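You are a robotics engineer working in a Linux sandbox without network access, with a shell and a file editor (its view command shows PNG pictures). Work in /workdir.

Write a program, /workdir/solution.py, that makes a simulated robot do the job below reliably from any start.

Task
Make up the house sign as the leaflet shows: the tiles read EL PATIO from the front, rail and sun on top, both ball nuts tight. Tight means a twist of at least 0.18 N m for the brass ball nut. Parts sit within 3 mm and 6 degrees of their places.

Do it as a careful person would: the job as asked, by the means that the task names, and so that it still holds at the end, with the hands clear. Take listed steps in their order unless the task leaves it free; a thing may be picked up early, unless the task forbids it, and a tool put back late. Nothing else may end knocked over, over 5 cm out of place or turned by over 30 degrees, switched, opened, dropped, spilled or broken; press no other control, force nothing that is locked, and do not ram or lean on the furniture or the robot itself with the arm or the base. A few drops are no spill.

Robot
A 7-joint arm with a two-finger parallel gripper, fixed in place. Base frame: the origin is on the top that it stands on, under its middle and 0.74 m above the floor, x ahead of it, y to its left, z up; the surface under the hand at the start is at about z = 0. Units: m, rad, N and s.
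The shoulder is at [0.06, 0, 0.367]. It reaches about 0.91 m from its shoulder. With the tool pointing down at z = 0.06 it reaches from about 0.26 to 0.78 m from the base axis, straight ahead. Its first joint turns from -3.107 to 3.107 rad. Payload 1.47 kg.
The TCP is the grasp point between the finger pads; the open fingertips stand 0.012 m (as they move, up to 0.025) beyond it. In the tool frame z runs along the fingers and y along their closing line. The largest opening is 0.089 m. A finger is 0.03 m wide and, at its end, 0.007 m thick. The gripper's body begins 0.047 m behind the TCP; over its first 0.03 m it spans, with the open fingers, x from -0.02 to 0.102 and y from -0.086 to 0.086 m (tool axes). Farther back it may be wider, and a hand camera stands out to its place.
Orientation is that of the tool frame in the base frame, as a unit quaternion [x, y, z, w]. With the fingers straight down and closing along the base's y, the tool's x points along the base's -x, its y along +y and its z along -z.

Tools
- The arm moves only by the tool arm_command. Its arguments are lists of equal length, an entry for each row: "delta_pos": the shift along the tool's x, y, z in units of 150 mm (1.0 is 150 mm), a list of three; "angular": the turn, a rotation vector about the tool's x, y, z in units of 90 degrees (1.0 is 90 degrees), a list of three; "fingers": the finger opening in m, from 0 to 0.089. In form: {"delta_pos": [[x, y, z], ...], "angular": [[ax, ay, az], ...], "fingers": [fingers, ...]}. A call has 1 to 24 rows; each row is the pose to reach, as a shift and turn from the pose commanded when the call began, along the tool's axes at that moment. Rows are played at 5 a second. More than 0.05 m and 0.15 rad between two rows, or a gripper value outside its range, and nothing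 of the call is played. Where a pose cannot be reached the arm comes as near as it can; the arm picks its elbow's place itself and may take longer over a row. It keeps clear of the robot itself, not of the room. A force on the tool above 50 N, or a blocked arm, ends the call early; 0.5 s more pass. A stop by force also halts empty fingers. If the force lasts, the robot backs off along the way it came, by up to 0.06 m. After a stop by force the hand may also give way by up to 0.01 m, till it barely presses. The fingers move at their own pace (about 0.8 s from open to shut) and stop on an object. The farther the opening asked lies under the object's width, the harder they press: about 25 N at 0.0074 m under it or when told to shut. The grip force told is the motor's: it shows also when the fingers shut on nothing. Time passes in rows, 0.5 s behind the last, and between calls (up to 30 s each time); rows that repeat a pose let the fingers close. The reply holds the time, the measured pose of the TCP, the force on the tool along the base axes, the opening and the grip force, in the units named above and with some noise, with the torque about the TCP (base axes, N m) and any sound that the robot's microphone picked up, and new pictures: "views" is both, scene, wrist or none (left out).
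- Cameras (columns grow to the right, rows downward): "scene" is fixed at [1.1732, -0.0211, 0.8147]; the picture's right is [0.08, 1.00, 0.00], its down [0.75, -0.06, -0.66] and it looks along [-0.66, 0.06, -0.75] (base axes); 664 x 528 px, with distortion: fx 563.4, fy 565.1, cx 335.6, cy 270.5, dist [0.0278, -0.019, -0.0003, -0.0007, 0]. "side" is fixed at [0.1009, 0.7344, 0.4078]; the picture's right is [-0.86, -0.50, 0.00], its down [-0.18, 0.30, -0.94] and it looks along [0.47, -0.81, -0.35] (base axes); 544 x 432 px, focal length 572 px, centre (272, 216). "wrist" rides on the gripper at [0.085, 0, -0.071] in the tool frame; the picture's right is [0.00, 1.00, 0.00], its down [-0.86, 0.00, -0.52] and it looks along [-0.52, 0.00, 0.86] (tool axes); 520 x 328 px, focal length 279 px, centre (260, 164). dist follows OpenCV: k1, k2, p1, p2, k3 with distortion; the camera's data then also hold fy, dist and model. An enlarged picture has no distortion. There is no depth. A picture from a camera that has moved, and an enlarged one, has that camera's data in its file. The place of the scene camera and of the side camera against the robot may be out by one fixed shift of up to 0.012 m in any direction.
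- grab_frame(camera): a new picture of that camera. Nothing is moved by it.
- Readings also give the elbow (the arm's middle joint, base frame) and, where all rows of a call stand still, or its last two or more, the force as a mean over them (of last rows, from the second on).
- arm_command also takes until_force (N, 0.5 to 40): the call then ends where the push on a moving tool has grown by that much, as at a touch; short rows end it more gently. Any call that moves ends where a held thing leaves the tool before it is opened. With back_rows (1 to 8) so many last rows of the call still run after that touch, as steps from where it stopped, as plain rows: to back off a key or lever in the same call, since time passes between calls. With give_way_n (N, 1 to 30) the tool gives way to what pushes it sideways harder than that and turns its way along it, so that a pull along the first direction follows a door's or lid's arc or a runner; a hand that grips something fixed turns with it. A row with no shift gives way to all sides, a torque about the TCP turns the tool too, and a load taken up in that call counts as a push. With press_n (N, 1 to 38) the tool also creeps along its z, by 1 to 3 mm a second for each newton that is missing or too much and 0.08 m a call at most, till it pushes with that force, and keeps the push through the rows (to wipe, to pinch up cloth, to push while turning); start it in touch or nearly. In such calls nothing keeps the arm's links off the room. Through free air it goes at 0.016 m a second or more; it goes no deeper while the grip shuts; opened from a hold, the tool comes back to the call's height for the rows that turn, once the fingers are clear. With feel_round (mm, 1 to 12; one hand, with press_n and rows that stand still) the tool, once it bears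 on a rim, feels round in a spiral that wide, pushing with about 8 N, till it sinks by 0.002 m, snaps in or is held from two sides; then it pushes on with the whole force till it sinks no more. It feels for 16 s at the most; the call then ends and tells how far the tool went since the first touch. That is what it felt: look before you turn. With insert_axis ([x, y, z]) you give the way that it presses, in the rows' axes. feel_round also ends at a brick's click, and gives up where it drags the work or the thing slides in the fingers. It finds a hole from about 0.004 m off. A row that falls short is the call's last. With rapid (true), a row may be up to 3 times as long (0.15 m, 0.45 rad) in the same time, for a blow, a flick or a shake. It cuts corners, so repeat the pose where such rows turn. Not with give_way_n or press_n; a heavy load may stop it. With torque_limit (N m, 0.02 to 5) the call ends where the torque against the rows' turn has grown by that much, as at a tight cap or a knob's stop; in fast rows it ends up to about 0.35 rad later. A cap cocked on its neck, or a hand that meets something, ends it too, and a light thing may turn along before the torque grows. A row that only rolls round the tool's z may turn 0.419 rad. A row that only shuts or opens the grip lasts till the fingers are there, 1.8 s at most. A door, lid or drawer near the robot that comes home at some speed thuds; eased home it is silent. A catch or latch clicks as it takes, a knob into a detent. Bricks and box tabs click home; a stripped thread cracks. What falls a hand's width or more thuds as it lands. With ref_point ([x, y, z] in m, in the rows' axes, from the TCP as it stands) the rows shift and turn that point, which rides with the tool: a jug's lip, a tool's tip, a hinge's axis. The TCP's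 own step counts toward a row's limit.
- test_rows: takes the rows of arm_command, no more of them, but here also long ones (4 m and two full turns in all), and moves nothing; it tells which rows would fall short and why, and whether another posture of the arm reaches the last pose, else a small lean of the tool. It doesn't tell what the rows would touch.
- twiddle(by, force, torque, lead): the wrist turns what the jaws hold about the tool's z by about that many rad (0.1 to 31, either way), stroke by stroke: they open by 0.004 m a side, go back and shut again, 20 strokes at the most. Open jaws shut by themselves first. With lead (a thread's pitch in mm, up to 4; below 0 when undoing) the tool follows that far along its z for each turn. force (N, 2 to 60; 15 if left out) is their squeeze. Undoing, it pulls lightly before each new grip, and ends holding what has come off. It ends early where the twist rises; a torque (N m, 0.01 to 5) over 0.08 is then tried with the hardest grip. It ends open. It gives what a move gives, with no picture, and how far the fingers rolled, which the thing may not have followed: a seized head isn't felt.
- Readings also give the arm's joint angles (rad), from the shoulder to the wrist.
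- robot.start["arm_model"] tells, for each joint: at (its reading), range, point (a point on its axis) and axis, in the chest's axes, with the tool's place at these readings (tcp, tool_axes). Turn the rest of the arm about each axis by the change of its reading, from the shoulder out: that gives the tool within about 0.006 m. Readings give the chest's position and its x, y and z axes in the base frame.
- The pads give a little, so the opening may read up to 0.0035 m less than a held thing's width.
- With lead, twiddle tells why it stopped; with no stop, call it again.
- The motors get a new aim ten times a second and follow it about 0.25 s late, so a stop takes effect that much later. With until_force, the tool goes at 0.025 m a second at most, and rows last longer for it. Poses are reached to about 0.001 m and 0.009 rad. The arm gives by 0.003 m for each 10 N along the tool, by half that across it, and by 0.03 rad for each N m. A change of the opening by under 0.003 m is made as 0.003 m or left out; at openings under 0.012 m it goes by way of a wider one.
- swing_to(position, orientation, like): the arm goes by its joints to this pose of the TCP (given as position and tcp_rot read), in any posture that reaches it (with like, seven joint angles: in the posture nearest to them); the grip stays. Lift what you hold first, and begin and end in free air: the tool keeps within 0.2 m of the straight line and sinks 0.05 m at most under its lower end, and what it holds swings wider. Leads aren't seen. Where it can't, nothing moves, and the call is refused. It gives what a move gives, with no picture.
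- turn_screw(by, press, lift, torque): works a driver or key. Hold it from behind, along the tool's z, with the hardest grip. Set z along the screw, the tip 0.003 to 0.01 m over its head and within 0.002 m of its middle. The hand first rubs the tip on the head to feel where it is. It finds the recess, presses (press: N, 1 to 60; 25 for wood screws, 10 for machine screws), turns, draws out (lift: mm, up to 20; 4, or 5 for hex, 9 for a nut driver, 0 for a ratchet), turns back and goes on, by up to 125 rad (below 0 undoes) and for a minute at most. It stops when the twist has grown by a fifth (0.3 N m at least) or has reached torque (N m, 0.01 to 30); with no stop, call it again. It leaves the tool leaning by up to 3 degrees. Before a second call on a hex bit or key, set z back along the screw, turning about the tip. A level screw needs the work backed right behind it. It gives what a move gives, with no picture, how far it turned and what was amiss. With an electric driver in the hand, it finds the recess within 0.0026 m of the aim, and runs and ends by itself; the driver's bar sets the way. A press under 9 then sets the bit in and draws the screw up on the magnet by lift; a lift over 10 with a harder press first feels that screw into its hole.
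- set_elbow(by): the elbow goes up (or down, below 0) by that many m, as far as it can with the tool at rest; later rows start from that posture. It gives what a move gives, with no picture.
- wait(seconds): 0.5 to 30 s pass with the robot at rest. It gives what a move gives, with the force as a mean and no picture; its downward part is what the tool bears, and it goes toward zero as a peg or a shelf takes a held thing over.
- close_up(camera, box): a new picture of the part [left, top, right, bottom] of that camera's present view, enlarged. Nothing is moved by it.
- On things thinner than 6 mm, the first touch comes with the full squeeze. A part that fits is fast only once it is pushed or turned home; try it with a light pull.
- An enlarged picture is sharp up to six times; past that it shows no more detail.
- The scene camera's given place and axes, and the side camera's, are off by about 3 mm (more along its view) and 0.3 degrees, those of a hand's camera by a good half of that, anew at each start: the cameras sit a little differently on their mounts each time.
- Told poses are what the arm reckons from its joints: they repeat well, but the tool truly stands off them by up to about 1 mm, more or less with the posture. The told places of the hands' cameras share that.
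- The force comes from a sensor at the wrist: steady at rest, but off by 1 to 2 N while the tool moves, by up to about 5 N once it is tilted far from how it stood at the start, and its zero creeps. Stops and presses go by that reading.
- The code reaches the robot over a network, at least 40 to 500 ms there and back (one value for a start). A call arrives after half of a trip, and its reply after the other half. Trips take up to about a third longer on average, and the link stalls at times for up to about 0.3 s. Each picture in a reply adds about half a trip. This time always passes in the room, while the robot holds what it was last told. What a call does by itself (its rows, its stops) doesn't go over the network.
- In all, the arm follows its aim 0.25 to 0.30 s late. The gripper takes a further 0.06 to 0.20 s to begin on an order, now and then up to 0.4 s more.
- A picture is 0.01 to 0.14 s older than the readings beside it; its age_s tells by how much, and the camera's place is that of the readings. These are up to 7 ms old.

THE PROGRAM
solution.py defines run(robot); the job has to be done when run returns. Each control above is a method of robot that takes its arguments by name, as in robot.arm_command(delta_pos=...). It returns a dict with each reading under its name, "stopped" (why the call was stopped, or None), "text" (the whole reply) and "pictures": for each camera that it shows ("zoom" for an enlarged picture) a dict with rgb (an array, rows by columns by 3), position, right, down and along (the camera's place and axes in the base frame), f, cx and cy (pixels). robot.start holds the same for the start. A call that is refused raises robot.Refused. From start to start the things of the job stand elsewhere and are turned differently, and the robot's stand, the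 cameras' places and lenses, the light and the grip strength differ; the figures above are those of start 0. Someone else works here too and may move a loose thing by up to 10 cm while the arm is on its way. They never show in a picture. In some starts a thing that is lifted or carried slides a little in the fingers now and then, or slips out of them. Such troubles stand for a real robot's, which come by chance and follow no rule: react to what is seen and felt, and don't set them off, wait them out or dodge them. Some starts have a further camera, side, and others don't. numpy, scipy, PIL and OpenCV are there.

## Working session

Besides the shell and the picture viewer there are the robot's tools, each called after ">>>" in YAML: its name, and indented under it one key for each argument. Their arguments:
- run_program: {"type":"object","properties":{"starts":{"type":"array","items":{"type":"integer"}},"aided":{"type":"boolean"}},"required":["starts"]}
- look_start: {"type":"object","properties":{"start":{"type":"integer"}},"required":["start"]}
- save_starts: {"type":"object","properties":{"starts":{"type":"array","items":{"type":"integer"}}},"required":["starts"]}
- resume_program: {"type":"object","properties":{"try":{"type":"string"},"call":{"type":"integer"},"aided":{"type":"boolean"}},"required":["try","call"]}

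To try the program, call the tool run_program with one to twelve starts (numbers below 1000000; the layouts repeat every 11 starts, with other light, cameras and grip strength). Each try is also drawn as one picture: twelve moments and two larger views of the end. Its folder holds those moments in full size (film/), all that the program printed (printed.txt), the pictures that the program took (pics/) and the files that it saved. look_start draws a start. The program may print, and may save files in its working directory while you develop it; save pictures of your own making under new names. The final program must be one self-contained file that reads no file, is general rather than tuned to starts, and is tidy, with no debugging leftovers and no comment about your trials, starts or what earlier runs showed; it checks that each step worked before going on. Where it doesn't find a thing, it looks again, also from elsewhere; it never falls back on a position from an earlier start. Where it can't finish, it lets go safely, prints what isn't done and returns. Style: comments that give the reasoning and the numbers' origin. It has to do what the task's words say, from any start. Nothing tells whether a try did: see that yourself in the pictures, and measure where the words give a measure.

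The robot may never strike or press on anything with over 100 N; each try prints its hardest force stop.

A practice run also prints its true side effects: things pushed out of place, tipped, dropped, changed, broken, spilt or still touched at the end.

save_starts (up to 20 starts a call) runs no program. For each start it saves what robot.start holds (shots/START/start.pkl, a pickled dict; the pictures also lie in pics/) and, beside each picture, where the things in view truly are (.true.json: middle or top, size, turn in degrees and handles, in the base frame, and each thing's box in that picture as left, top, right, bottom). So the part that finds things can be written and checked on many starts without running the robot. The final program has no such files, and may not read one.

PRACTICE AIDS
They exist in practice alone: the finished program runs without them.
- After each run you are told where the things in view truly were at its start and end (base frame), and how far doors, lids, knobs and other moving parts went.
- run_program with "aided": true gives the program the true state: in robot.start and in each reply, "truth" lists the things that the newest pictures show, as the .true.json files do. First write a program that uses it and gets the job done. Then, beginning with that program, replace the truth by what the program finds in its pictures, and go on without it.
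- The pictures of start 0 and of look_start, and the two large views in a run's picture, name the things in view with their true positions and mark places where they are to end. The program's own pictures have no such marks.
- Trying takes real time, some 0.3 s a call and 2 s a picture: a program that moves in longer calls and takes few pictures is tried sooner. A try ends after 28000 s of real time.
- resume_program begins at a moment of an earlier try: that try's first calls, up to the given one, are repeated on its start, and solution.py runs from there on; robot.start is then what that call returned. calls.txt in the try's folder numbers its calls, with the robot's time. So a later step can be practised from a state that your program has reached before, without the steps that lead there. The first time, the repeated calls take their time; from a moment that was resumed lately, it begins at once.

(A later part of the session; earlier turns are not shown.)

>>> run_program:
  starts: [83,84,85,86,87,88,89,90,91,92,93]
  aided: false

```text
start 83: the program ran to its end; ended at 1116 s after 477 calls; force stops 0; side effects: none; picture: runs/030_start83/film.png
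truly, at the start (base frame, m): lemon tile middle [0.72, -0.393, 0.05], turned 162.0 degrees; letter e tile middle [0.303, 0.247, 0.05], turned 112.0 degrees; letter l tile middle [0.773, -0.315, 0.05], turned 162.0 degrees; flower tile middle [0.229, 0.19, 0.05], turned 112.0 degrees; letter p tile middle [0.34, 0.154, 0.05], turned 112.0 degrees; letter a tile middle [0.725, -0.3, 0.05], turned 162.0 degrees; letter t tile middle [0.247, 0.144, 0.05], turned 112.0 degrees; letter i tile middle [0.673, -0.377, 0.05], turned 162.0 degrees; letter o tile middle [0.678, -0.284, 0.05], turned 162.0 degrees; lemon tile middle [0.321, 0.2, 0.05], turned 112.0 degrees; top rail middle [0.564, -0.026, 0.016], turned -32.0 degrees; sun crest middle [0.229, -0.069, 0.044], turned 163.0 degrees; brass ball nut middle [0.596, -0.422, 0.022], turned 57.0 degrees; brass ball nut middle [0.204, 0.082, 0.022], turned 130.0 degrees; house sign leaflet middle [0.368, -0.391, 0.133], turned 135.0 degrees; crest stand middle [0.229, -0.069, 0.013], turned 163.0 degrees
truly, at the end (base frame, m): lemon tile middle [0.359, -0.005, 0.06], turned 135.0 degrees; letter e tile middle [0.576, -0.222, 0.06], turned 135.0 degrees; letter l tile middle [0.549, -0.195, 0.06], turned 135.0 degrees; flower tile middle [0.521, -0.168, 0.06], turned 135.0 degrees; letter p tile middle [0.494, -0.14, 0.06], turned 135.0 degrees; letter a tile middle [0.467, -0.113, 0.06], turned 135.0 degrees; letter t tile middle [0.441, -0.086, 0.06], turned 135.0 degrees; letter i tile middle [0.413, -0.059, 0.06], turned 135.0 degrees; letter o tile middle [0.386, -0.032, 0.06], turned 135.0 degrees; lemon tile middle [0.603, -0.249, 0.06], turned 135.0 degrees; top rail middle [0.481, -0.127, 0.105], turned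 -45.0 degrees; sun crest middle [0.481, -0.127, 0.139], turned 135.0 degrees; brass ball nut middle [0.625, -0.271, 0.128], turned 177.0 degrees; brass ball nut middle [0.337, 0.017, 0.129], turned -106.0 degrees; crest stand middle [0.229, -0.069, 0.013], turned 163.0 degrees; tile stand middle [0.28, 0.184, 0.013], turned 112.0 degrees
The rail is tried again: it slipped.
The nut is tried again: the fingers missed it.
The sign is made up.

start 84: the program ran to its end; ended at 1080 s after 441 calls; force stops 0; side effects: none; picture: runs/030_start84/film.png
truly, at the start (base frame, m): lemon tile middle [0.712, -0.342, 0.05], turned 142.0 degrees; letter e tile middle [0.286, 0.298, 0.05], turned 113.0 degrees; letter l tile middle [0.787, -0.286, 0.05], turned 142.0 degrees; flower tile middle [0.213, 0.24, 0.05], turned 113.0 degrees; letter p tile middle [0.325, 0.205, 0.05], turned 113.0 degrees; letter a tile middle [0.747, -0.255, 0.05], turned 142.0 degrees; letter t tile middle [0.232, 0.194, 0.05], turned 113.0 degrees; letter i tile middle [0.673, -0.311, 0.05], turned 142.0 degrees; letter o tile middle [0.708, -0.225, 0.05], turned 142.0 degrees; lemon tile middle [0.306, 0.252, 0.05], turned 113.0 degrees; top rail middle [0.582, 0.031, 0.016], turned -57.0 degrees; sun crest middle [0.295, -0.086, 0.044], turned 116.0 degrees; brass ball nut middle [0.557, -0.316, 0.022], turned 111.0 degrees; brass ball nut middle [0.229, 0.003, 0.022], turned 155.0 degrees; crest stand middle [0.295, -0.086, 0.013], turned 116.0 degrees; house sign leaflet middle [0.254, -0.306, 0.133], turned 124.0 degrees
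truly, at the end (base frame, m): lemon tile middle [0.359, 0.066, 0.06], turned 135.0 degrees; letter e tile middle [0.576, -0.151, 0.06], turned 135.0 degrees; letter l tile middle [0.549, -0.124, 0.06], turned 135.0 degrees; flower tile middle [0.522, -0.097, 0.06], turned 135.0 degrees; letter p tile middle [0.495, -0.07, 0.06], turned 135.0 degrees; letter a tile middle [0.467, -0.043, 0.06], turned 135.0 degrees; letter t tile middle [0.441, -0.016, 0.06], turned 135.0 degrees; letter i tile middle [0.413, 0.011, 0.06], turned 135.0 degrees; letter o tile middle [0.386, 0.039, 0.06], turned 135.0 degrees; lemon tile middle [0.603, -0.178, 0.06], turned 135.0 degrees; top rail middle [0.481, -0.056, 0.105], turned -45.0 degrees; sun crest middle [0.481, -0.056, 0.139], turned 135.0 degrees; brass ball nut middle [0.625, -0.201, 0.128], turned -129.0 degrees; brass ball nut middle [0.337, 0.088, 0.128], turned -85.0 degrees; crest stand middle [0.295, -0.086, 0.013], turned 116.0 degrees; tile stand middle [0.264, 0.234, 0.013], turned 113.0 degrees
The sign is made up.

start 85: the program ran to its end; ended at 1428 s after 571 calls; force stops 0; side effects: none; picture: runs/030_start85/film.png
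truly, at the start (base frame, m): lemon tile middle [0.653, -0.391, 0.05], turned 150.0 degrees; letter e tile middle [0.27, 0.22, 0.05], turned 128.0 degrees; letter l tile middle [0.72, -0.325, 0.05], turned 150.0 degrees; flower tile middle [0.215, 0.145, 0.05], turned 128.0 degrees; letter p tile middle [0.332, 0.141, 0.05], turned 128.0 degrees; letter a tile middle [0.677, -0.3, 0.05], turned 150.0 degrees; letter t tile middle [0.246, 0.105, 0.05], turned 128.0 degrees; letter i tile middle [0.61, -0.366, 0.05], turned 150.0 degrees; letter o tile middle [0.633, -0.275, 0.05], turned 150.0 degrees; lemon tile middle [0.301, 0.181, 0.05], turned 128.0 degrees; top rail middle [0.572, -0.082, 0.016], turned 134.0 degrees; sun crest middle [0.231, -0.102, 0.044], turned 153.0 degrees; brass ball nut middle [0.485, -0.516, 0.022], turned 136.0 degrees; brass ball nut middle [0.191, 0.052, 0.022], turned 155.0 degrees; tile stand middle [0.266, 0.153, 0.013], turned 128.0 degrees; crest stand middle [0.231, -0.102, 0.013], turned 153.0 degrees
truly, at the end (base frame, m): lemon tile middle [0.323, -0.04, 0.06], turned 135.0 degrees; letter e tile middle [0.541, -0.257, 0.06], turned 135.0 degrees; letter l tile middle [0.513, -0.23, 0.06], turned 135.0 degrees; flower tile middle [0.487, -0.203, 0.06], turned 135.0 degrees; letter p tile middle [0.46, -0.176, 0.06], turned 135.0 degrees; letter a tile middle [0.432, -0.149, 0.06], turned 135.0 degrees; letter t tile middle [0.405, -0.122, 0.06], turned 135.0 degrees; letter i tile middle [0.378, -0.095, 0.06], turned 135.0 degrees; letter o tile middle [0.351, -0.067, 0.06], turned 135.0 degrees; lemon tile middle [0.568, -0.285, 0.06], turned 135.0 degrees; top rail middle [0.446, -0.162, 0.105], turned 135.0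 degrees; sun crest middle [0.445, -0.162, 0.139], turned 135.0 degrees; brass ball nut middle [0.59, -0.307, 0.128], turned -106.0 degrees; brass ball nut middle [0.301, -0.018, 0.128], turned -84.0 degrees; crest stand middle [0.231, -0.102, 0.013], turned 153.0 degrees; tile stand middle [0.266, 0.153, 0.013], turned 128.0 degrees
The nut is tried again: it slipped.
The nut is tried again: it slipped.
The sign is made up.

start 86: the program ran to its end; ended at 1056 s after 411 calls; force stops 0; side effects: none; picture: runs/030_start86/film.png
truly, at the start (base frame, m): lemon tile middle [0.723, -0.334, 0.05], turned 131.0 degrees; letter e tile middle [0.294, 0.237, 0.05], turned 128.0 degrees; letter l tile middle [0.807, -0.293, 0.05], turned 131.0 degrees; flower tile middle [0.239, 0.162, 0.05], turned 128.0 degrees; letter p tile middle [0.356, 0.158, 0.05], turned 128.0 degrees; letter a tile middle [0.774, -0.256, 0.05], turned 131.0 degrees; letter t tile middle [0.27, 0.122, 0.05], turned 128.0 degrees; letter i tile middle [0.69, -0.296, 0.05], turned 131.0 degrees; letter o tile middle [0.741, -0.218, 0.05], turned 131.0 degrees; lemon tile middle [0.325, 0.197, 0.05], turned 128.0 degrees; top rail middle [0.574, 0.062, 0.016], turned 141.0 degrees; sun crest middle [0.343, -0.047, 0.044], turned 129.0 degrees; brass ball nut middle [0.567, -0.285, 0.022], turned 68.0 degrees; brass ball nut middle [0.241, 0.069, 0.022], turned 122.0 degrees; crest stand middle [0.343, -0.047, 0.013], turned 129.0 degrees; tile stand middle [0.29, 0.17, 0.013], turned 128.0 degrees
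truly, at the end (base frame, m): lemon tile middle [0.394, 0.03, 0.06], turned 135.0 degrees; letter e tile middle [0.611, -0.187, 0.06], turned 135.0 degrees; letter l tile middle [0.584, -0.16, 0.06], turned 135.0 degrees; flower tile middle [0.557, -0.132, 0.06], turned 135.0 degrees; letter p tile middle [0.529, -0.105, 0.06], turned 135.0 degrees; letter a tile middle [0.502, -0.078, 0.06], turned 135.0 degrees; letter t tile middle [0.476, -0.051, 0.06], turned 135.0 degrees; letter i tile middle [0.448, -0.024, 0.06], turned 135.0 degrees; letter o tile middle [0.421, 0.003, 0.06], turned 135.0 degrees; lemon tile middle [0.638, -0.214, 0.06], turned 135.0 degrees; top rail middle [0.516, -0.092, 0.105], turned 135.0 degrees; sun crest middle [0.516, -0.092, 0.139], turned 135.0 degrees; brass ball nut middle [0.66, -0.236, 0.128], turned -171.0 degrees; brass ball nut middle [0.372, 0.052, 0.128], turned -117.0 degrees; crest stand middle [0.343, -0.047, 0.013], turned 129.0 degrees; tile stand middle [0.29, 0.17, 0.013], turned 128.0 degrees
The sign is made up.

start 87: the program ran to its end; ended at 1015 s after 423 calls; force stops 0; side effects: none; picture: runs/030_start87/film.png
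truly, at the start (base frame, m): lemon tile middle [0.751, -0.325, 0.05], turned 151.0 degrees; letter e tile middle [0.246, 0.235, 0.05], turned 158.0 degrees; letter l tile middle [0.816, -0.259, 0.05], turned 151.0 degrees; flower tile middle [0.235, 0.143, 0.05], turned 158.0 degrees; letter p tile middle [0.339, 0.198, 0.05], turned 158.0 degrees; letter a tile middle [0.773, -0.235, 0.05], turned 151.0 degrees; letter t tile middle [0.282, 0.124, 0.05], turned 158.0 degrees; letter i tile middle [0.707, -0.301, 0.05], turned 151.0 degrees; letter o tile middle [0.729, -0.21, 0.05], turned 151.0 degrees; lemon tile middle [0.292, 0.217, 0.05], turned 158.0 degrees; top rail middle [0.68, -0.043, 0.016], turned -46.0 degrees; sun crest middle [0.254, -0.085, 0.044], turned 135.0 degrees; brass ball nut middle [0.538, -0.341, 0.022], turned 118.0 degrees; brass ball nut middle [0.333, -0.024, 0.022], turned 153.0 degrees; tile stand middle [0.275, 0.175, 0.013], turned 158.0 degrees; crest stand middle [0.254, -0.085, 0.013], turned 135.0 degrees
truly, at the end (base frame, m): lemon tile middle [0.394, 0.03, 0.06], turned 135.0 degrees; letter e tile middle [0.611, -0.187, 0.06], turned 135.0 degrees; letter l tile middle [0.584, -0.16, 0.06], turned 135.0 degrees; flower tile middle [0.557, -0.133, 0.06], turned 135.0 degrees; letter p tile middle [0.529, -0.105, 0.06], turned 135.0 degrees; letter a tile middle [0.502, -0.078, 0.06], turned 135.0 degrees; letter t tile middle [0.475, -0.051, 0.06], turned 135.0 degrees; letter i tile middle [0.448, -0.024, 0.06], turned 135.0 degrees; letter o tile middle [0.421, 0.003, 0.06], turned 135.0 degrees; lemon tile middle [0.638, -0.214, 0.06], turned 135.0 degrees; top rail middle [0.515, -0.092, 0.105], turned -45.0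 degrees; sun crest middle [0.516, -0.092, 0.139], turned 135.0 degrees; brass ball nut middle [0.66, -0.236, 0.128], turned -124.0 degrees; brass ball nut middle [0.372, 0.052, 0.128], turned -92.0 degrees; crest stand middle [0.254, -0.085, 0.013], turned 135.0 degrees; tile stand middle [0.275, 0.175, 0.013], turned 158.0 degrees
The sign is made up.

start 88: the program ran to its end; ended at 987 s after 411 calls; force stops 0; side effects: none; picture: runs/030_start88/film.png
truly, at the start (base frame, m): lemon tile middle [0.787, -0.217, 0.05], turned 150.0 degrees; letter e tile middle [0.303, 0.238, 0.05], turned 147.0 degrees; letter l tile middle [0.854, -0.151, 0.05], turned 150.0 degrees; flower tile middle [0.276, 0.149, 0.05], turned 147.0 degrees; letter p tile middle [0.388, 0.185, 0.05], turned 147.0 degrees; letter a tile middle [0.811, -0.126, 0.05], turned 150.0 degrees; letter t tile middle [0.318, 0.122, 0.05], turned 147.0 degrees; letter i tile middle [0.744, -0.192, 0.05], turned 150.0 degrees; letter o tile middle [0.767, -0.101, 0.05], turned 150.0 degrees; lemon tile middle [0.345, 0.211, 0.05], turned 147.0 degrees; top rail middle [0.509, 0.161, 0.016], turned 134.0 degrees; sun crest middle [0.368, -0.041, 0.044], turned 107.0 degrees; brass ball nut middle [0.575, -0.337, 0.022], turned 173.0 degrees; brass ball nut middle [0.221, 0.114, 0.022], turned 166.0 degrees; crest stand middle [0.368, -0.041, 0.013], turned 107.0 degrees; tile stand middle [0.321, 0.174, 0.013], turned 147.0 degrees
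truly, at the end (base frame, m): lemon tile middle [0.394, 0.101, 0.06], turned 135.0 degrees; letter e tile middle [0.611, -0.116, 0.06], turned 135.0 degrees; letter l tile middle [0.584, -0.089, 0.06], turned 135.0 degrees; flower tile middle [0.557, -0.061, 0.06], turned 135.0 degrees; letter p tile middle [0.53, -0.034, 0.06], turned 135.0 degrees; letter a tile middle [0.503, -0.007, 0.06], turned 135.0 degrees; letter t tile middle [0.475, 0.02, 0.06], turned 135.0 degrees; letter i tile middle [0.448, 0.047, 0.06], turned 135.0 degrees; letter o tile middle [0.421, 0.074, 0.06], turned 135.0 degrees; lemon tile middle [0.638, -0.143, 0.06], turned 135.0 degrees; top rail middle [0.516, -0.02, 0.105], turned 135.0 degrees; sun crest middle [0.516, -0.02, 0.139], turned 135.0 degrees; brass ball nut middle [0.66, -0.165, 0.128], turned -67.0 degrees; brass ball nut middle [0.372, 0.123, 0.129], turned -72.0 degrees; crest stand middle [0.368, -0.041, 0.013], turned 107.0 degrees; tile stand middle [0.321, 0.174, 0.013], turned 147.0 degrees
The sign is made up.

start 89: the program ran to its end; ended at 1066 s after 415 calls; force stops 0; side effects: none; picture: runs/030_start89/film.png
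truly, at the start (base frame, m): lemon tile middle [0.675, -0.263, 0.05], turned 132.0 degrees; letter e tile middle [0.215, 0.362, 0.05], turned 167.0 degrees; letter l tile middle [0.759, -0.221, 0.05], turned 132.0 degrees; flower tile middle [0.219, 0.268, 0.05], turned 167.0 degrees; letter p tile middle [0.312, 0.339, 0.05], turned 167.0 degrees; letter a tile middle [0.725, -0.184, 0.05], turned 132.0 degrees; letter t tile middle [0.267, 0.257, 0.05], turned 167.0 degrees; letter i tile middle [0.641, -0.226, 0.05], turned 132.0 degrees; letter o tile middle [0.691, -0.147, 0.05], turned 132.0 degrees; lemon tile middle [0.264, 0.35, 0.05], turned 167.0 degrees; top rail middle [0.611, 0.118, 0.016], turned 139.0 degrees; sun crest middle [0.372, -0.031, 0.044], turned 121.0 degrees; brass ball nut middle [0.595, -0.258, 0.022], turned 147.0 degrees; brass ball nut middle [0.184, 0.087, 0.022], turned 130.0 degrees; house sign leaflet middle [0.352, -0.287, 0.133], turned 126.0 degrees; crest stand middle [0.372, -0.031, 0.013], turned 121.0 degrees
truly, at the end (base frame, m): lemon tile middle [0.359, 0.137, 0.06], turned 135.0 degrees; letter e tile middle [0.576, -0.08, 0.06], turned 135.0 degrees; letter l tile middle [0.549, -0.053, 0.06], turned 135.0 degrees; flower tile middle [0.522, -0.026, 0.06], turned 135.0 degrees; letter p tile middle [0.494, 0.001, 0.06], turned 135.0 degrees; letter a tile middle [0.467, 0.028, 0.06], turned 135.0 degrees; letter t tile middle [0.44, 0.056, 0.06], turned 135.0 degrees; letter i tile middle [0.413, 0.082, 0.06], turned 135.0 degrees; letter o tile middle [0.386, 0.109, 0.06], turned 135.0 degrees; lemon tile middle [0.603, -0.108, 0.06], turned 135.0 degrees; top rail middle [0.481, 0.014, 0.105], turned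 135.0 degrees; sun crest middle [0.481, 0.014, 0.139], turned 135.0 degrees; brass ball nut middle [0.625, -0.13, 0.129], turned -90.0 degrees; brass ball nut middle [0.337, 0.158, 0.128], turned -110.0 degrees; crest stand middle [0.372, -0.031, 0.013], turned 121.0 degrees; tile stand middle [0.253, 0.306, 0.013], turned 167.0 degrees
The sign is made up.

start 90: the program ran to its end; ended at 1091 s after 447 calls; force stops 0; side effects: none; picture: runs/030_start90/film.png
truly, at the start (base frame, m): lemon tile middle [0.749, -0.301, 0.05], turned 152.0 degrees; letter e tile middle [0.301, 0.284, 0.05], turned 126.0 degrees; letter l tile middle [0.814, -0.234, 0.05], turned 152.0 degrees; flower tile middle [0.243, 0.211, 0.05], turned 126.0 degrees; letter p tile middle [0.36, 0.204, 0.05], turned 126.0 degrees; letter a tile middle [0.77, -0.21, 0.05], turned 152.0 degrees; letter t tile middle [0.273, 0.171, 0.05], turned 126.0 degrees; letter i tile middle [0.705, -0.277, 0.05], turned 152.0 degrees; letter o tile middle [0.726, -0.186, 0.05], turned 152.0 degrees; lemon tile middle [0.331, 0.244, 0.05], turned 126.0 degrees; top rail middle [0.63, 0.066, 0.016], turned 140.0 degrees; sun crest middle [0.416, -0.038, 0.044], turned 152.0 degrees; brass ball nut middle [0.564, -0.379, 0.022], turned 172.0 degrees; brass ball nut middle [0.381, 0.081, 0.022], turned 138.0 degrees; tile stand middle [0.294, 0.218, 0.013], turned 126.0 degrees; crest stand middle [0.416, -0.038, 0.013], turned 152.0 degrees
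truly, at the end (base frame, m): lemon tile middle [0.429, 0.065, 0.06], turned 135.0 degrees; letter e tile middle [0.646, -0.152, 0.06], turned 135.0 degrees; letter l tile middle [0.619, -0.124, 0.06], turned 135.0 degrees; flower tile middle [0.592, -0.097, 0.06], turned 135.0 degrees; letter p tile middle [0.565, -0.07, 0.06], turned 135.0 degrees; letter a tile middle [0.537, -0.043, 0.06], turned 135.0 degrees; letter t tile middle [0.511, -0.016, 0.06], turned 135.0 degrees; letter i tile middle [0.483, 0.011, 0.06], turned 135.0 degrees; letter o tile middle [0.457, 0.038, 0.06], turned 135.0 degrees; lemon tile middle [0.674, -0.179, 0.06], turned 135.0 degrees; top rail middle [0.551, -0.057, 0.105], turned 135.0 degrees; sun crest middle [0.551, -0.057, 0.139], turned 135.0 degrees; brass ball nut middle [0.696, -0.201, 0.128], turned -68.0 degrees; brass ball nut middle [0.407, 0.088, 0.128], turned -103.0 degrees; crest stand middle [0.416, -0.038, 0.013], turned 152.0 degrees; tile stand middle [0.748, -0.25, 0.013], turned 152.0 degrees
The sign is made up.

start 91: the program ran to its end; ended at 1163 s after 469 calls; force stops 0; side effects: none; picture: runs/030_start91/film.png
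truly, at the start (base frame, m): lemon tile middle [0.7, -0.258, 0.05], turned 143.0 degrees; letter e tile middle [0.244, 0.295, 0.05], turned 142.0 degrees; letter l tile middle [0.774, -0.201, 0.05], turned 143.0 degrees; flower tile middle [0.209, 0.209, 0.05], turned 142.0 degrees; letter p tile middle [0.323, 0.234, 0.05], turned 142.0 degrees; letter a tile middle [0.734, -0.171, 0.05], turned 143.0 degrees; letter t tile middle [0.248, 0.178, 0.05], turned 142.0 degrees; letter i tile middle [0.66, -0.228, 0.05], turned 143.0 degrees; letter o tile middle [0.694, -0.141, 0.05], turned 143.0 degrees; lemon tile middle [0.284, 0.265, 0.05], turned 142.0 degrees; top rail middle [0.562, 0.136, 0.016], turned 130.0 degrees; sun crest middle [0.374, -0.002, 0.044], turned 108.0 degrees; brass ball nut middle [0.618, -0.279, 0.022], turned 40.0 degrees; brass ball nut middle [0.195, 0.009, 0.022], turned 109.0 degrees; tile stand middle [0.256, 0.229, 0.013], turned 142.0 degrees; crest stand middle [0.374, -0.002, 0.013], turned 108.0 degrees
truly, at the end (base frame, m): lemon tile middle [0.394, 0.101, 0.06], turned 135.0 degrees; letter e tile middle [0.611, -0.116, 0.06], turned 135.0 degrees; letter l tile middle [0.584, -0.089, 0.06], turned 135.0 degrees; flower tile middle [0.557, -0.062, 0.06], turned 135.0 degrees; letter p tile middle [0.53, -0.034, 0.06], turned 135.0 degrees; letter a tile middle [0.502, -0.007, 0.06], turned 135.0 degrees; letter t tile middle [0.476, 0.019, 0.06], turned 135.0 degrees; letter i tile middle [0.448, 0.047, 0.06], turned 135.0 degrees; letter o tile middle [0.421, 0.074, 0.06], turned 135.0 degrees; lemon tile middle [0.639, -0.143, 0.06], turned 135.0 degrees; top rail middle [0.517, -0.021, 0.105], turned 135.0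 degrees; sun crest middle [0.517, -0.021, 0.139], turned 135.0 degrees; brass ball nut middle [0.66, -0.165, 0.129], turned 161.0 degrees; brass ball nut middle [0.372, 0.123, 0.128], turned -72.0 degrees; crest stand middle [0.374, -0.002, 0.013], turned 108.0 degrees; tile stand middle [0.708, -0.206, 0.013], turned 143.0 degrees
The sign is made up.

start 92: the program ran to its end; ended at 1158 s after 444 calls; force stops 0; side effects: none; picture: runs/030_start92/film.png
truly, at the start (base frame, m): lemon tile middle [0.695, -0.327, 0.05], turned 100.0 degrees; letter e tile middle [0.268, 0.235, 0.05], turned 126.0 degrees; letter l tile middle [0.788, -0.337, 0.05], turned 100.0 degrees; flower tile middle [0.211, 0.162, 0.05], turned 126.0 degrees; letter p tile middle [0.328, 0.155, 0.05], turned 126.0 degrees; letter a tile middle [0.779, -0.287, 0.05], turned 100.0 degrees; letter t tile middle [0.24, 0.121, 0.05], turned 126.0 degrees; letter i tile middle [0.687, -0.278, 0.05], turned 100.0 degrees; letter o tile middle [0.771, -0.238, 0.05], turned 100.0 degrees; lemon tile middle [0.298, 0.195, 0.05], turned 126.0 degrees; top rail middle [0.556, 0.047, 0.016], turned 133.0 degrees; sun crest middle [0.37, -0.063, 0.044], turned 128.0 degrees; brass ball nut middle [0.549, -0.314, 0.022], turned 47.0 degrees; brass ball nut middle [0.148, 0.058, 0.022], turned 141.0 degrees; house sign leaflet middle [0.277, -0.273, 0.133], turned 130.0 degrees; crest stand middle [0.37, -0.063, 0.013], turned 128.0 degrees
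truly, at the end (base frame, m): lemon tile middle [0.359, 0.066, 0.06], turned 135.0 degrees; letter e tile middle [0.576, -0.151, 0.06], turned 135.0 degrees; letter l tile middle [0.548, -0.124, 0.06], turned 135.0 degrees; flower tile middle [0.521, -0.097, 0.06], turned 135.0 degrees; letter p tile middle [0.494, -0.07, 0.06], turned 135.0 degrees; letter a tile middle [0.467, -0.043, 0.06], turned 135.0 degrees; letter t tile middle [0.44, -0.016, 0.06], turned 135.0 degrees; letter i tile middle [0.413, 0.011, 0.06], turned 135.0 degrees; letter o tile middle [0.386, 0.038, 0.06], turned 135.0 degrees; lemon tile middle [0.603, -0.179, 0.06], turned 135.0 degrees; top rail middle [0.48, -0.056, 0.105], turned 135.0 degrees; sun crest middle [0.481, -0.056, 0.139], turned 135.0 degrees; brass ball nut middle [0.625, -0.201, 0.128], turned 165.0 degrees; brass ball nut middle [0.337, 0.088, 0.128], turned -99.0 degrees; crest stand middle [0.37, -0.063, 0.013], turned 128.0 degrees; tile stand middle [0.262, 0.168, 0.013], turned 126.0 degrees
The sign is made up.

start 93: the program ran to its end; ended at 1205 s after 476 calls; force stops 0; side effects: none; picture: runs/030_start93/film.png
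truly, at the start (base frame, m): lemon tile middle [0.719, -0.29, 0.05], turned 102.0 degrees; letter e tile middle [0.306, 0.172, 0.05], turned 148.0 degrees; letter l tile middle [0.812, -0.295, 0.05], turned 102.0 degrees; flower tile middle [0.28, 0.082, 0.05], turned 148.0 degrees; letter p tile middle [0.391, 0.119, 0.05], turned 148.0 degrees; letter a tile middle [0.802, -0.246, 0.05], turned 102.0 degrees; letter t tile middle [0.323, 0.056, 0.05], turned 148.0 degrees; letter i tile middle [0.708, -0.241, 0.05], turned 102.0 degrees; letter o tile middle [0.791, -0.198, 0.05], turned 102.0 degrees; lemon tile middle [0.349, 0.146, 0.05], turned 148.0 degrees; top rail middle [0.555, 0.056, 0.016], turned -49.0 degrees; sun crest middle [0.397, -0.088, 0.044], turned 143.0 degrees; brass ball nut middle [0.628, -0.358, 0.022], turned 133.0 degrees; brass ball nut middle [0.253, -0.082, 0.022], turned 132.0 degrees; house sign leaflet middle [0.395, -0.343, 0.133], turned 129.0 degrees; crest stand middle [0.397, -0.088, 0.013], turned 143.0 degrees
truly, at the end (base frame, m): lemon tile middle [0.394, 0.03, 0.06], turned 135.0 degrees; letter e tile middle [0.611, -0.187, 0.06], turned 135.0 degrees; letter l tile middle [0.584, -0.16, 0.06], turned 135.0 degrees; flower tile middle [0.557, -0.133, 0.06], turned 135.0 degrees; letter p tile middle [0.529, -0.105, 0.06], turned 135.0 degrees; letter a tile middle [0.502, -0.078, 0.06], turned 135.0 degrees; letter t tile middle [0.475, -0.051, 0.06], turned 135.0 degrees; letter i tile middle [0.448, -0.024, 0.06], turned 135.0 degrees; letter o tile middle [0.421, 0.003, 0.06], turned 135.0 degrees; lemon tile middle [0.638, -0.214, 0.06], turned 135.0 degrees; top rail middle [0.516, -0.092, 0.105],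 turned -45.0 degrees; sun crest middle [0.516, -0.092, 0.139], turned 135.0 degrees; brass ball nut middle [0.66, -0.236, 0.128], turned -111.0 degrees; brass ball nut middle [0.372, 0.052, 0.128], turned -111.0 degrees; crest stand middle [0.397, -0.088, 0.013], turned 143.0 degrees; tile stand middle [0.325, 0.107, 0.013], turned 148.0 degrees
The nut is tried again: the fingers missed it.
The sign is made up.
```

View /workdir/runs/030_start85/film.png

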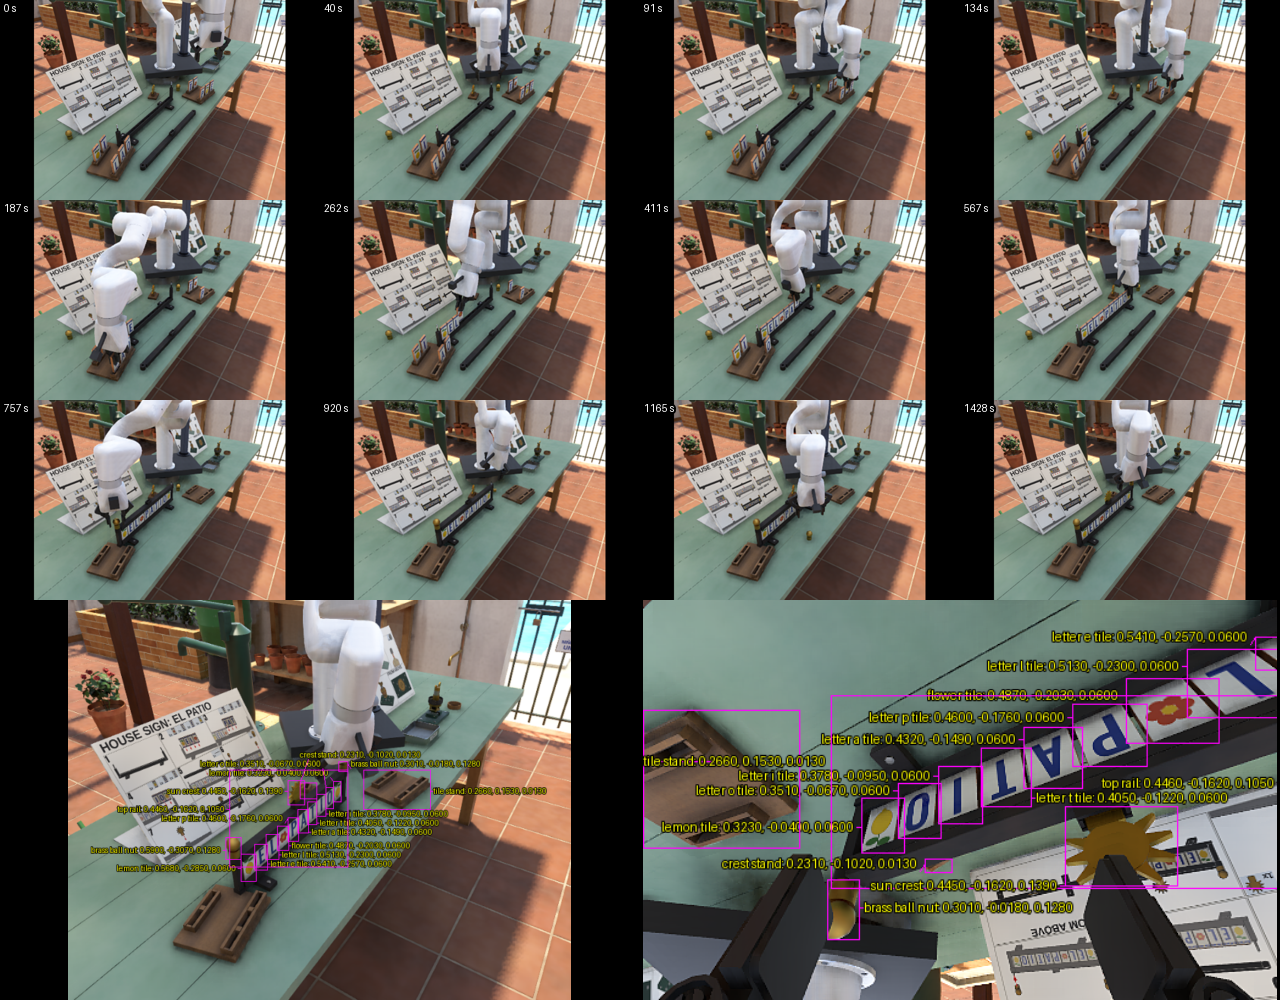

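View /workdir/runs/030_start83/film.png

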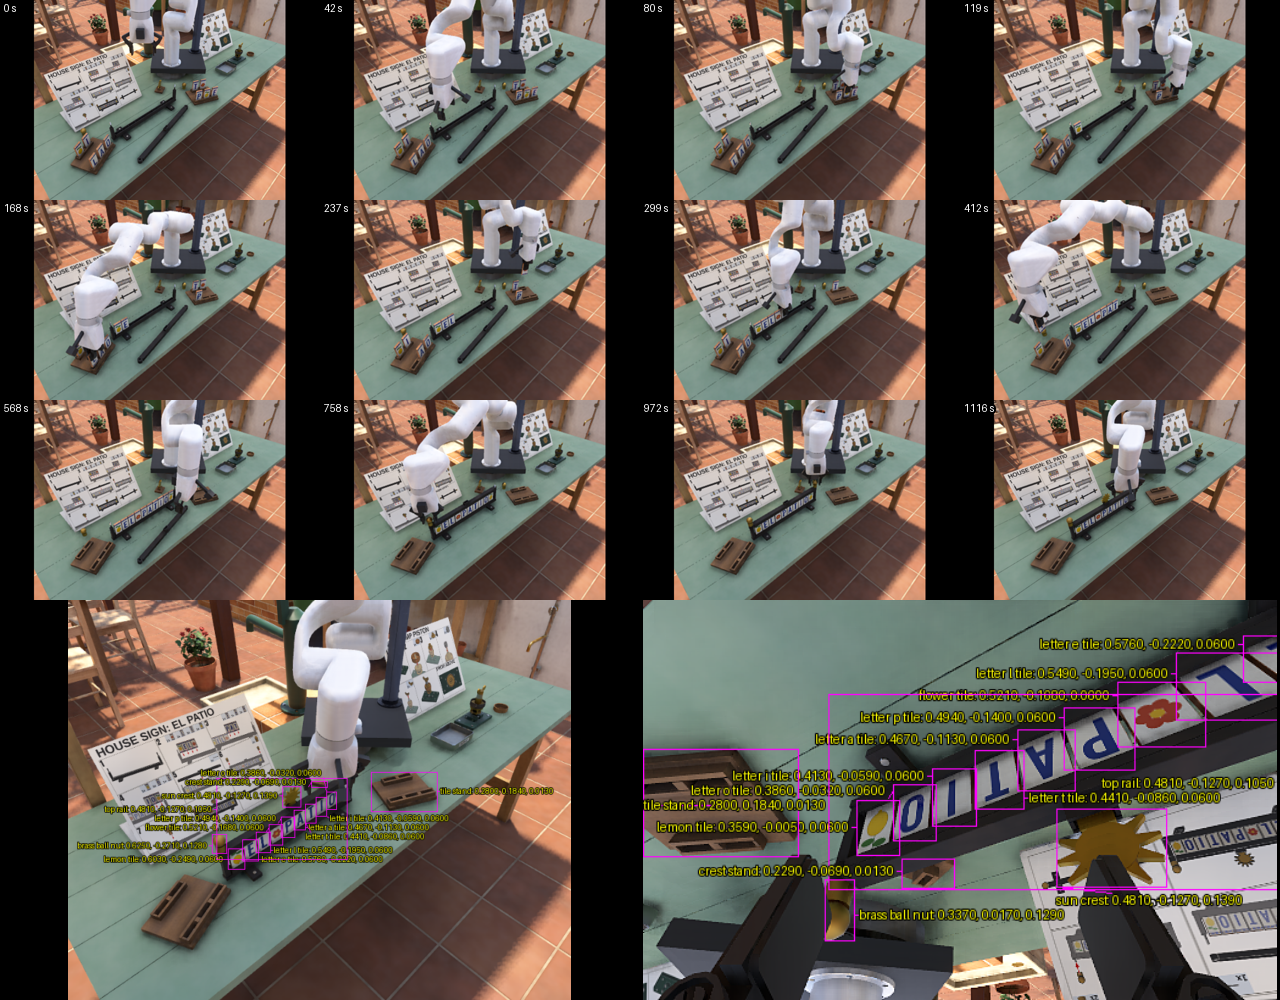

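```bash
cd /workdir && md5sum solution.py && for s in 83 85 93; do echo "== $s"; ls runs/030_start$s; cat runs/030_start$s/printed.txt | cut -c1-300; done; head -c 1500 runs/030_start85/calls.txt
```

```text
ada650c9c333e7d9ee89bb558beac488  solution.py
== 83
calls.txt
film
film.png
pics
printed.txt
solution.py
The rail is tried again: it slipped.
The nut is tried again: the fingers missed it.
The sign is made up.
== 85
calls.txt
film
film.png
pics
printed.txt
solution.py
The nut is tried again: it slipped.
The nut is tried again: it slipped.
The sign is made up.
== 93
calls.txt
film
film.png
pics
printed.txt
solution.py
The nut is tried again: the fingers missed it.
The sign is made up.
1 1.3 s arm_command
2 5.0 s swing_to
3 6.3 s wait
4 6.7 s grab_frame
5 8.7 s swing_to
6 10.0 s wait
7 10.3 s grab_frame
8 12.4 s swing_to
9 13.7 s wait
10 14.0 s grab_frame
11 16.1 s swing_to
12 17.4 s wait
13 17.7 s grab_frame
14 20.3 s swing_to
15 21.6 s wait
16 21.9 s grab_frame
17 23.8 s swing_to
18 25.2 s wait
19 25.5 s grab_frame
20 34.4 s swing_to
21 35.8 s wait
22 36.0 s close_up
23 38.9 s swing_to
24 40.2 s wait
25 40.5 s close_up
26 43.6 s swing_to
27 45.0 s wait
28 45.2 s close_up
29 47.8 s swing_to
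30 49.1 s wait
31 49.4 s close_up
32 52.6 s swing_to
33 54.0 s wait
34 54.3 s close_up
35 57.6 s swing_to
36 58.9 s wait
37 59.2 s close_up
38 64.2 s swing_to
39 65.5 s wait
40 65.8 s close_up
41 68.4 s swing_to
42 69.7 s wait
43 70.0 s close_up
44 72.1 s arm_command
45 74.6 s swing_to
46 75.9 s wait
47 76.2 s grab_frame
48 78.3 s arm_command
49 79.3 s arm_command
50 84.6 s arm_command
51 85.9 s wait
52 87.6 s arm_command
53 89.4 s arm_command
54 90.7 s wait
55 92.6 s arm_command
56 94.0 s arm_command
57 96.7 s swing_to
58 97.7 s arm_command
59 101.9 s arm_command
60 102.9 s arm_command
61 104.1 s arm_command
62 105.2 s arm_command
63 110.8 s arm_command
64 112.8 s arm_command
65 114.4 s arm_command
66 116.1 s arm_command
67 118.1 s arm_command
68 119.4 s wait
69 119.7 s close_up
70 121.1 s arm_command
71 123.9 s swing_to
72 125.2 s wait
73 125.5 s grab_frame
74 127.6 s arm_command
75 128.7 s arm_command
76 133.9 s arm_command
77 135.2 s wait
78 136.8 s arm_command
79 1
```

```bash
cd /workdir && cat > /tmp/chk.py <<'EOF'
import numpy as np
# far lemon,E,L,flower,P,A,T,I,O,near lemon, rail, sun, far nut, near nut
D={
83:[(.603,-.249),(.576,-.222),(.549,-.195),(.521,-.168),(.494,-.14),(.467,-.113),(.441,-.086),(.413,-.059),(.386,-.032),(.359,-.005),(.481,-.127),(.481,-.127),(.625,-.271),(.337,.017)],
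84:[(.603,-.178),(.576,-.151),(.549,-.124),(.522,-.097),(.495,-.07),(.467,-.043),(.441,-.016),(.413,.011),(.386,.039),(.359,.066),(.481,-.056),(.481,-.056),(.625,-.201),(.337,.088)],
85:[(.568,-.285),(.541,-.257),(.513,-.23),(.487,-.203),(.46,-.176),(.432,-.149),(.405,-.122),(.378,-.095),(.351,-.067),(.323,-.04),(.446,-.162),(.445,-.162),(.59,-.307),(.301,-.018)],
86:[(.638,-.214),(.611,-.187),(.584,-.16),(.557,-.132),(.529,-.105),(.502,-.078),(.476,-.051),(.448,-.024),(.421,.003),(.394,.03),(.516,-.092),(.516,-.092),(.66,-.236),(.372,.052)],
87:[(.638,-.214),(.611,-.187),(.584,-.16),(.557,-.133),(.529,-.105),(.502,-.078),(.475,-.051),(.448,-.024),(.421,.003),(.394,.03),(.515,-.092),(.516,-.092),(.66,-.236),(.372,.052)],
88:[(.638,-.143),(.611,-.116),(.584,-.089),(.557,-.061),(.53,-.034),(.503,-.007),(.475,.02),(.448,.047),(.421,.074),(.394,.101),(.516,-.02),(.516,-.02),(.66,-.165),(.372,.123)],
89:[(.603,-.108),(.576,-.08),(.549,-.053),(.522,-.026),(.494,.001),(.467,.028),(.44,.056),(.413,.082),(.386,.109),(.359,.137),(.481,.014),(.481,.014),(.625,-.13),(.337,.158)],
90:[(.674,-.179),(.646,-.152),(.619,-.124),(.592,-.097),(.565,-.07),(.537,-.043),(.511,-.016),(.483,.011),(.457,.038),(.429,.065),(.551,-.057),(.551,-.057),(.696,-.201),(.407,.088)],
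91:[(.639,-.143),(.611,-.116),(.584,-.089),(.557,-.062),(.53,-.034),(.502,-.007),(.476,.019),(.448,.047),(.421,.074),(.394,.101),(.517,-.021),(.517,-.021),(.66,-.165),(.372,.123)],
92:[(.603,-.179),(.576,-.151),(.548,-.124),(.521,-.097),(.494,-.07),(.467,-.043),(.44,-.016),(.413,.011),(.386,.038),(.359,.066),(.48,-.056),(.481,-.056),(.625,-.201),(.337,.088)],
93:[(.638,-.214),(.611,-.187),(.584,-.16),(.557,-.133),(.529,-.105),(.502,-.078),(.475,-.051),(.448,-.024),(.421,.003),(.394,.03),(.516,-.092),(.516,-.092),(.66,-.236),(.372,.052)]}
u=np.array([-1,1])/2**.5
for s,p in D.items():
    p=np.array(p); c=p[12:].mean(0)
    pitch=np.linalg.norm(p[9]-p[0])/9
    want=np.array([c+u*(i-4.5)*pitch for i in range(10)]+[c,c])
    print(s,'pitch %.1f mm, worst offset %.1f mm'%(pitch*1e3,np.linalg.norm(p[:12]-want,axis=1).max()*1e3))
EOF
python3 /tmp/chk.py; ls runs/030_start85/film; grep -n -i "start [0-9]\|trial\|earlier run\|debug\|TODO" solution.py; cmp solution.py runs/030_start85/solution.py && echo same file; grep -n "0\.18\|TIGHT\|TORQUE" solution.py | cut -c1-160
```

```text
83 pitch 38.3 mm, worst offset 0.8 mm
84 pitch 38.3 mm, worst offset 0.7 mm
85 pitch 38.5 mm, worst offset 0.9 mm
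86 pitch 38.3 mm, worst offset 0.8 mm
87 pitch 38.3 mm, worst offset 1.0 mm
88 pitch 38.3 mm, worst offset 1.0 mm
89 pitch 38.4 mm, worst offset 1.3 mm
90 pitch 38.4 mm, worst offset 0.9 mm
91 pitch 38.4 mm, worst offset 1.1 mm
92 pitch 38.4 mm, worst offset 1.1 mm
93 pitch 38.3 mm, worst offset 0.8 mm
00_0s.png
01_40s.png
02_91s.png
03_134s.png
04_187s.png
05_262s.png
06_411s.png
07_567s.png
08_757s.png
09_920s.png
10_1165s.png
11_1428s.png
477:    def pixels_of(trial, view, first, second, share):
478:        vertices = np.vstack(model(trial, view))
480:        return view.project(points, camera(trial, view) if camera else None)
same file
1211:ROOMY, TIGHT = 0.004, 0.0012       # the hand's clearance: as wished for, and the arm's own error
1228:# In N m, with a margin over the 0.18 asked for; less of one if the pads slip on the ball.
1229:TORQUES = [0.25] * 5 + [0.22] * 2 + [0.2] * 2 + [0.19] * 2
1279:        for margin, grip in product((ROOMY, TIGHT) if part.upright else (TIGHT,), grips):
1305:            all(self.suits(part, grip, place @ rest, TIGHT) for rest in rests) for grip in next_grips))
1323:                          if tile is not part or self.suits(part, grip, seats[0].pose, TIGHT)]
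1346:            elif self.suits(part, grip, part.pose, TIGHT):      # or else the plan is stale
1517:        for torque in TORQUES:
```

View /workdir/runs/030_start93/film.png

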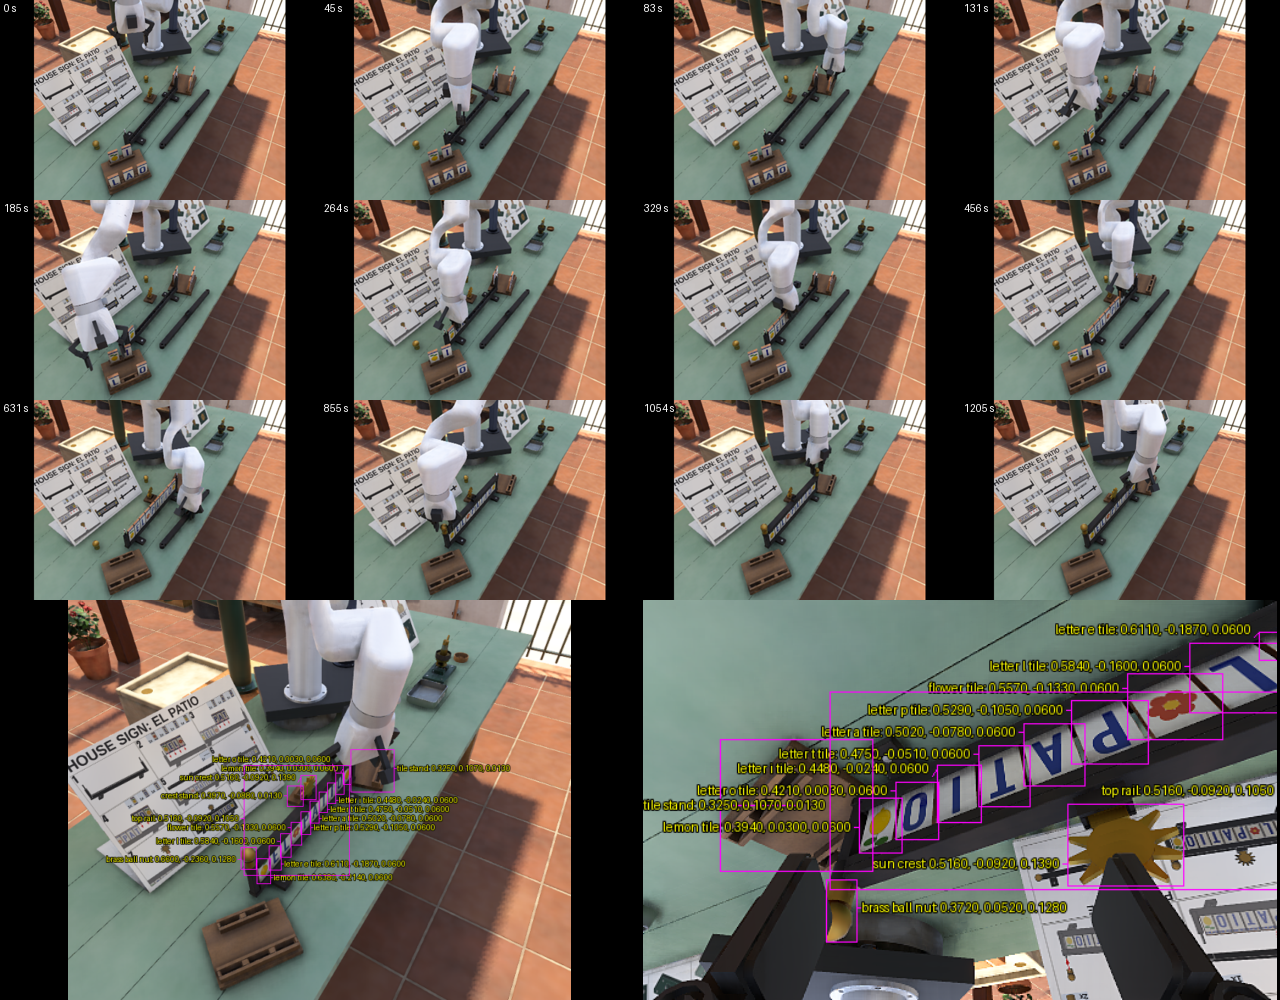

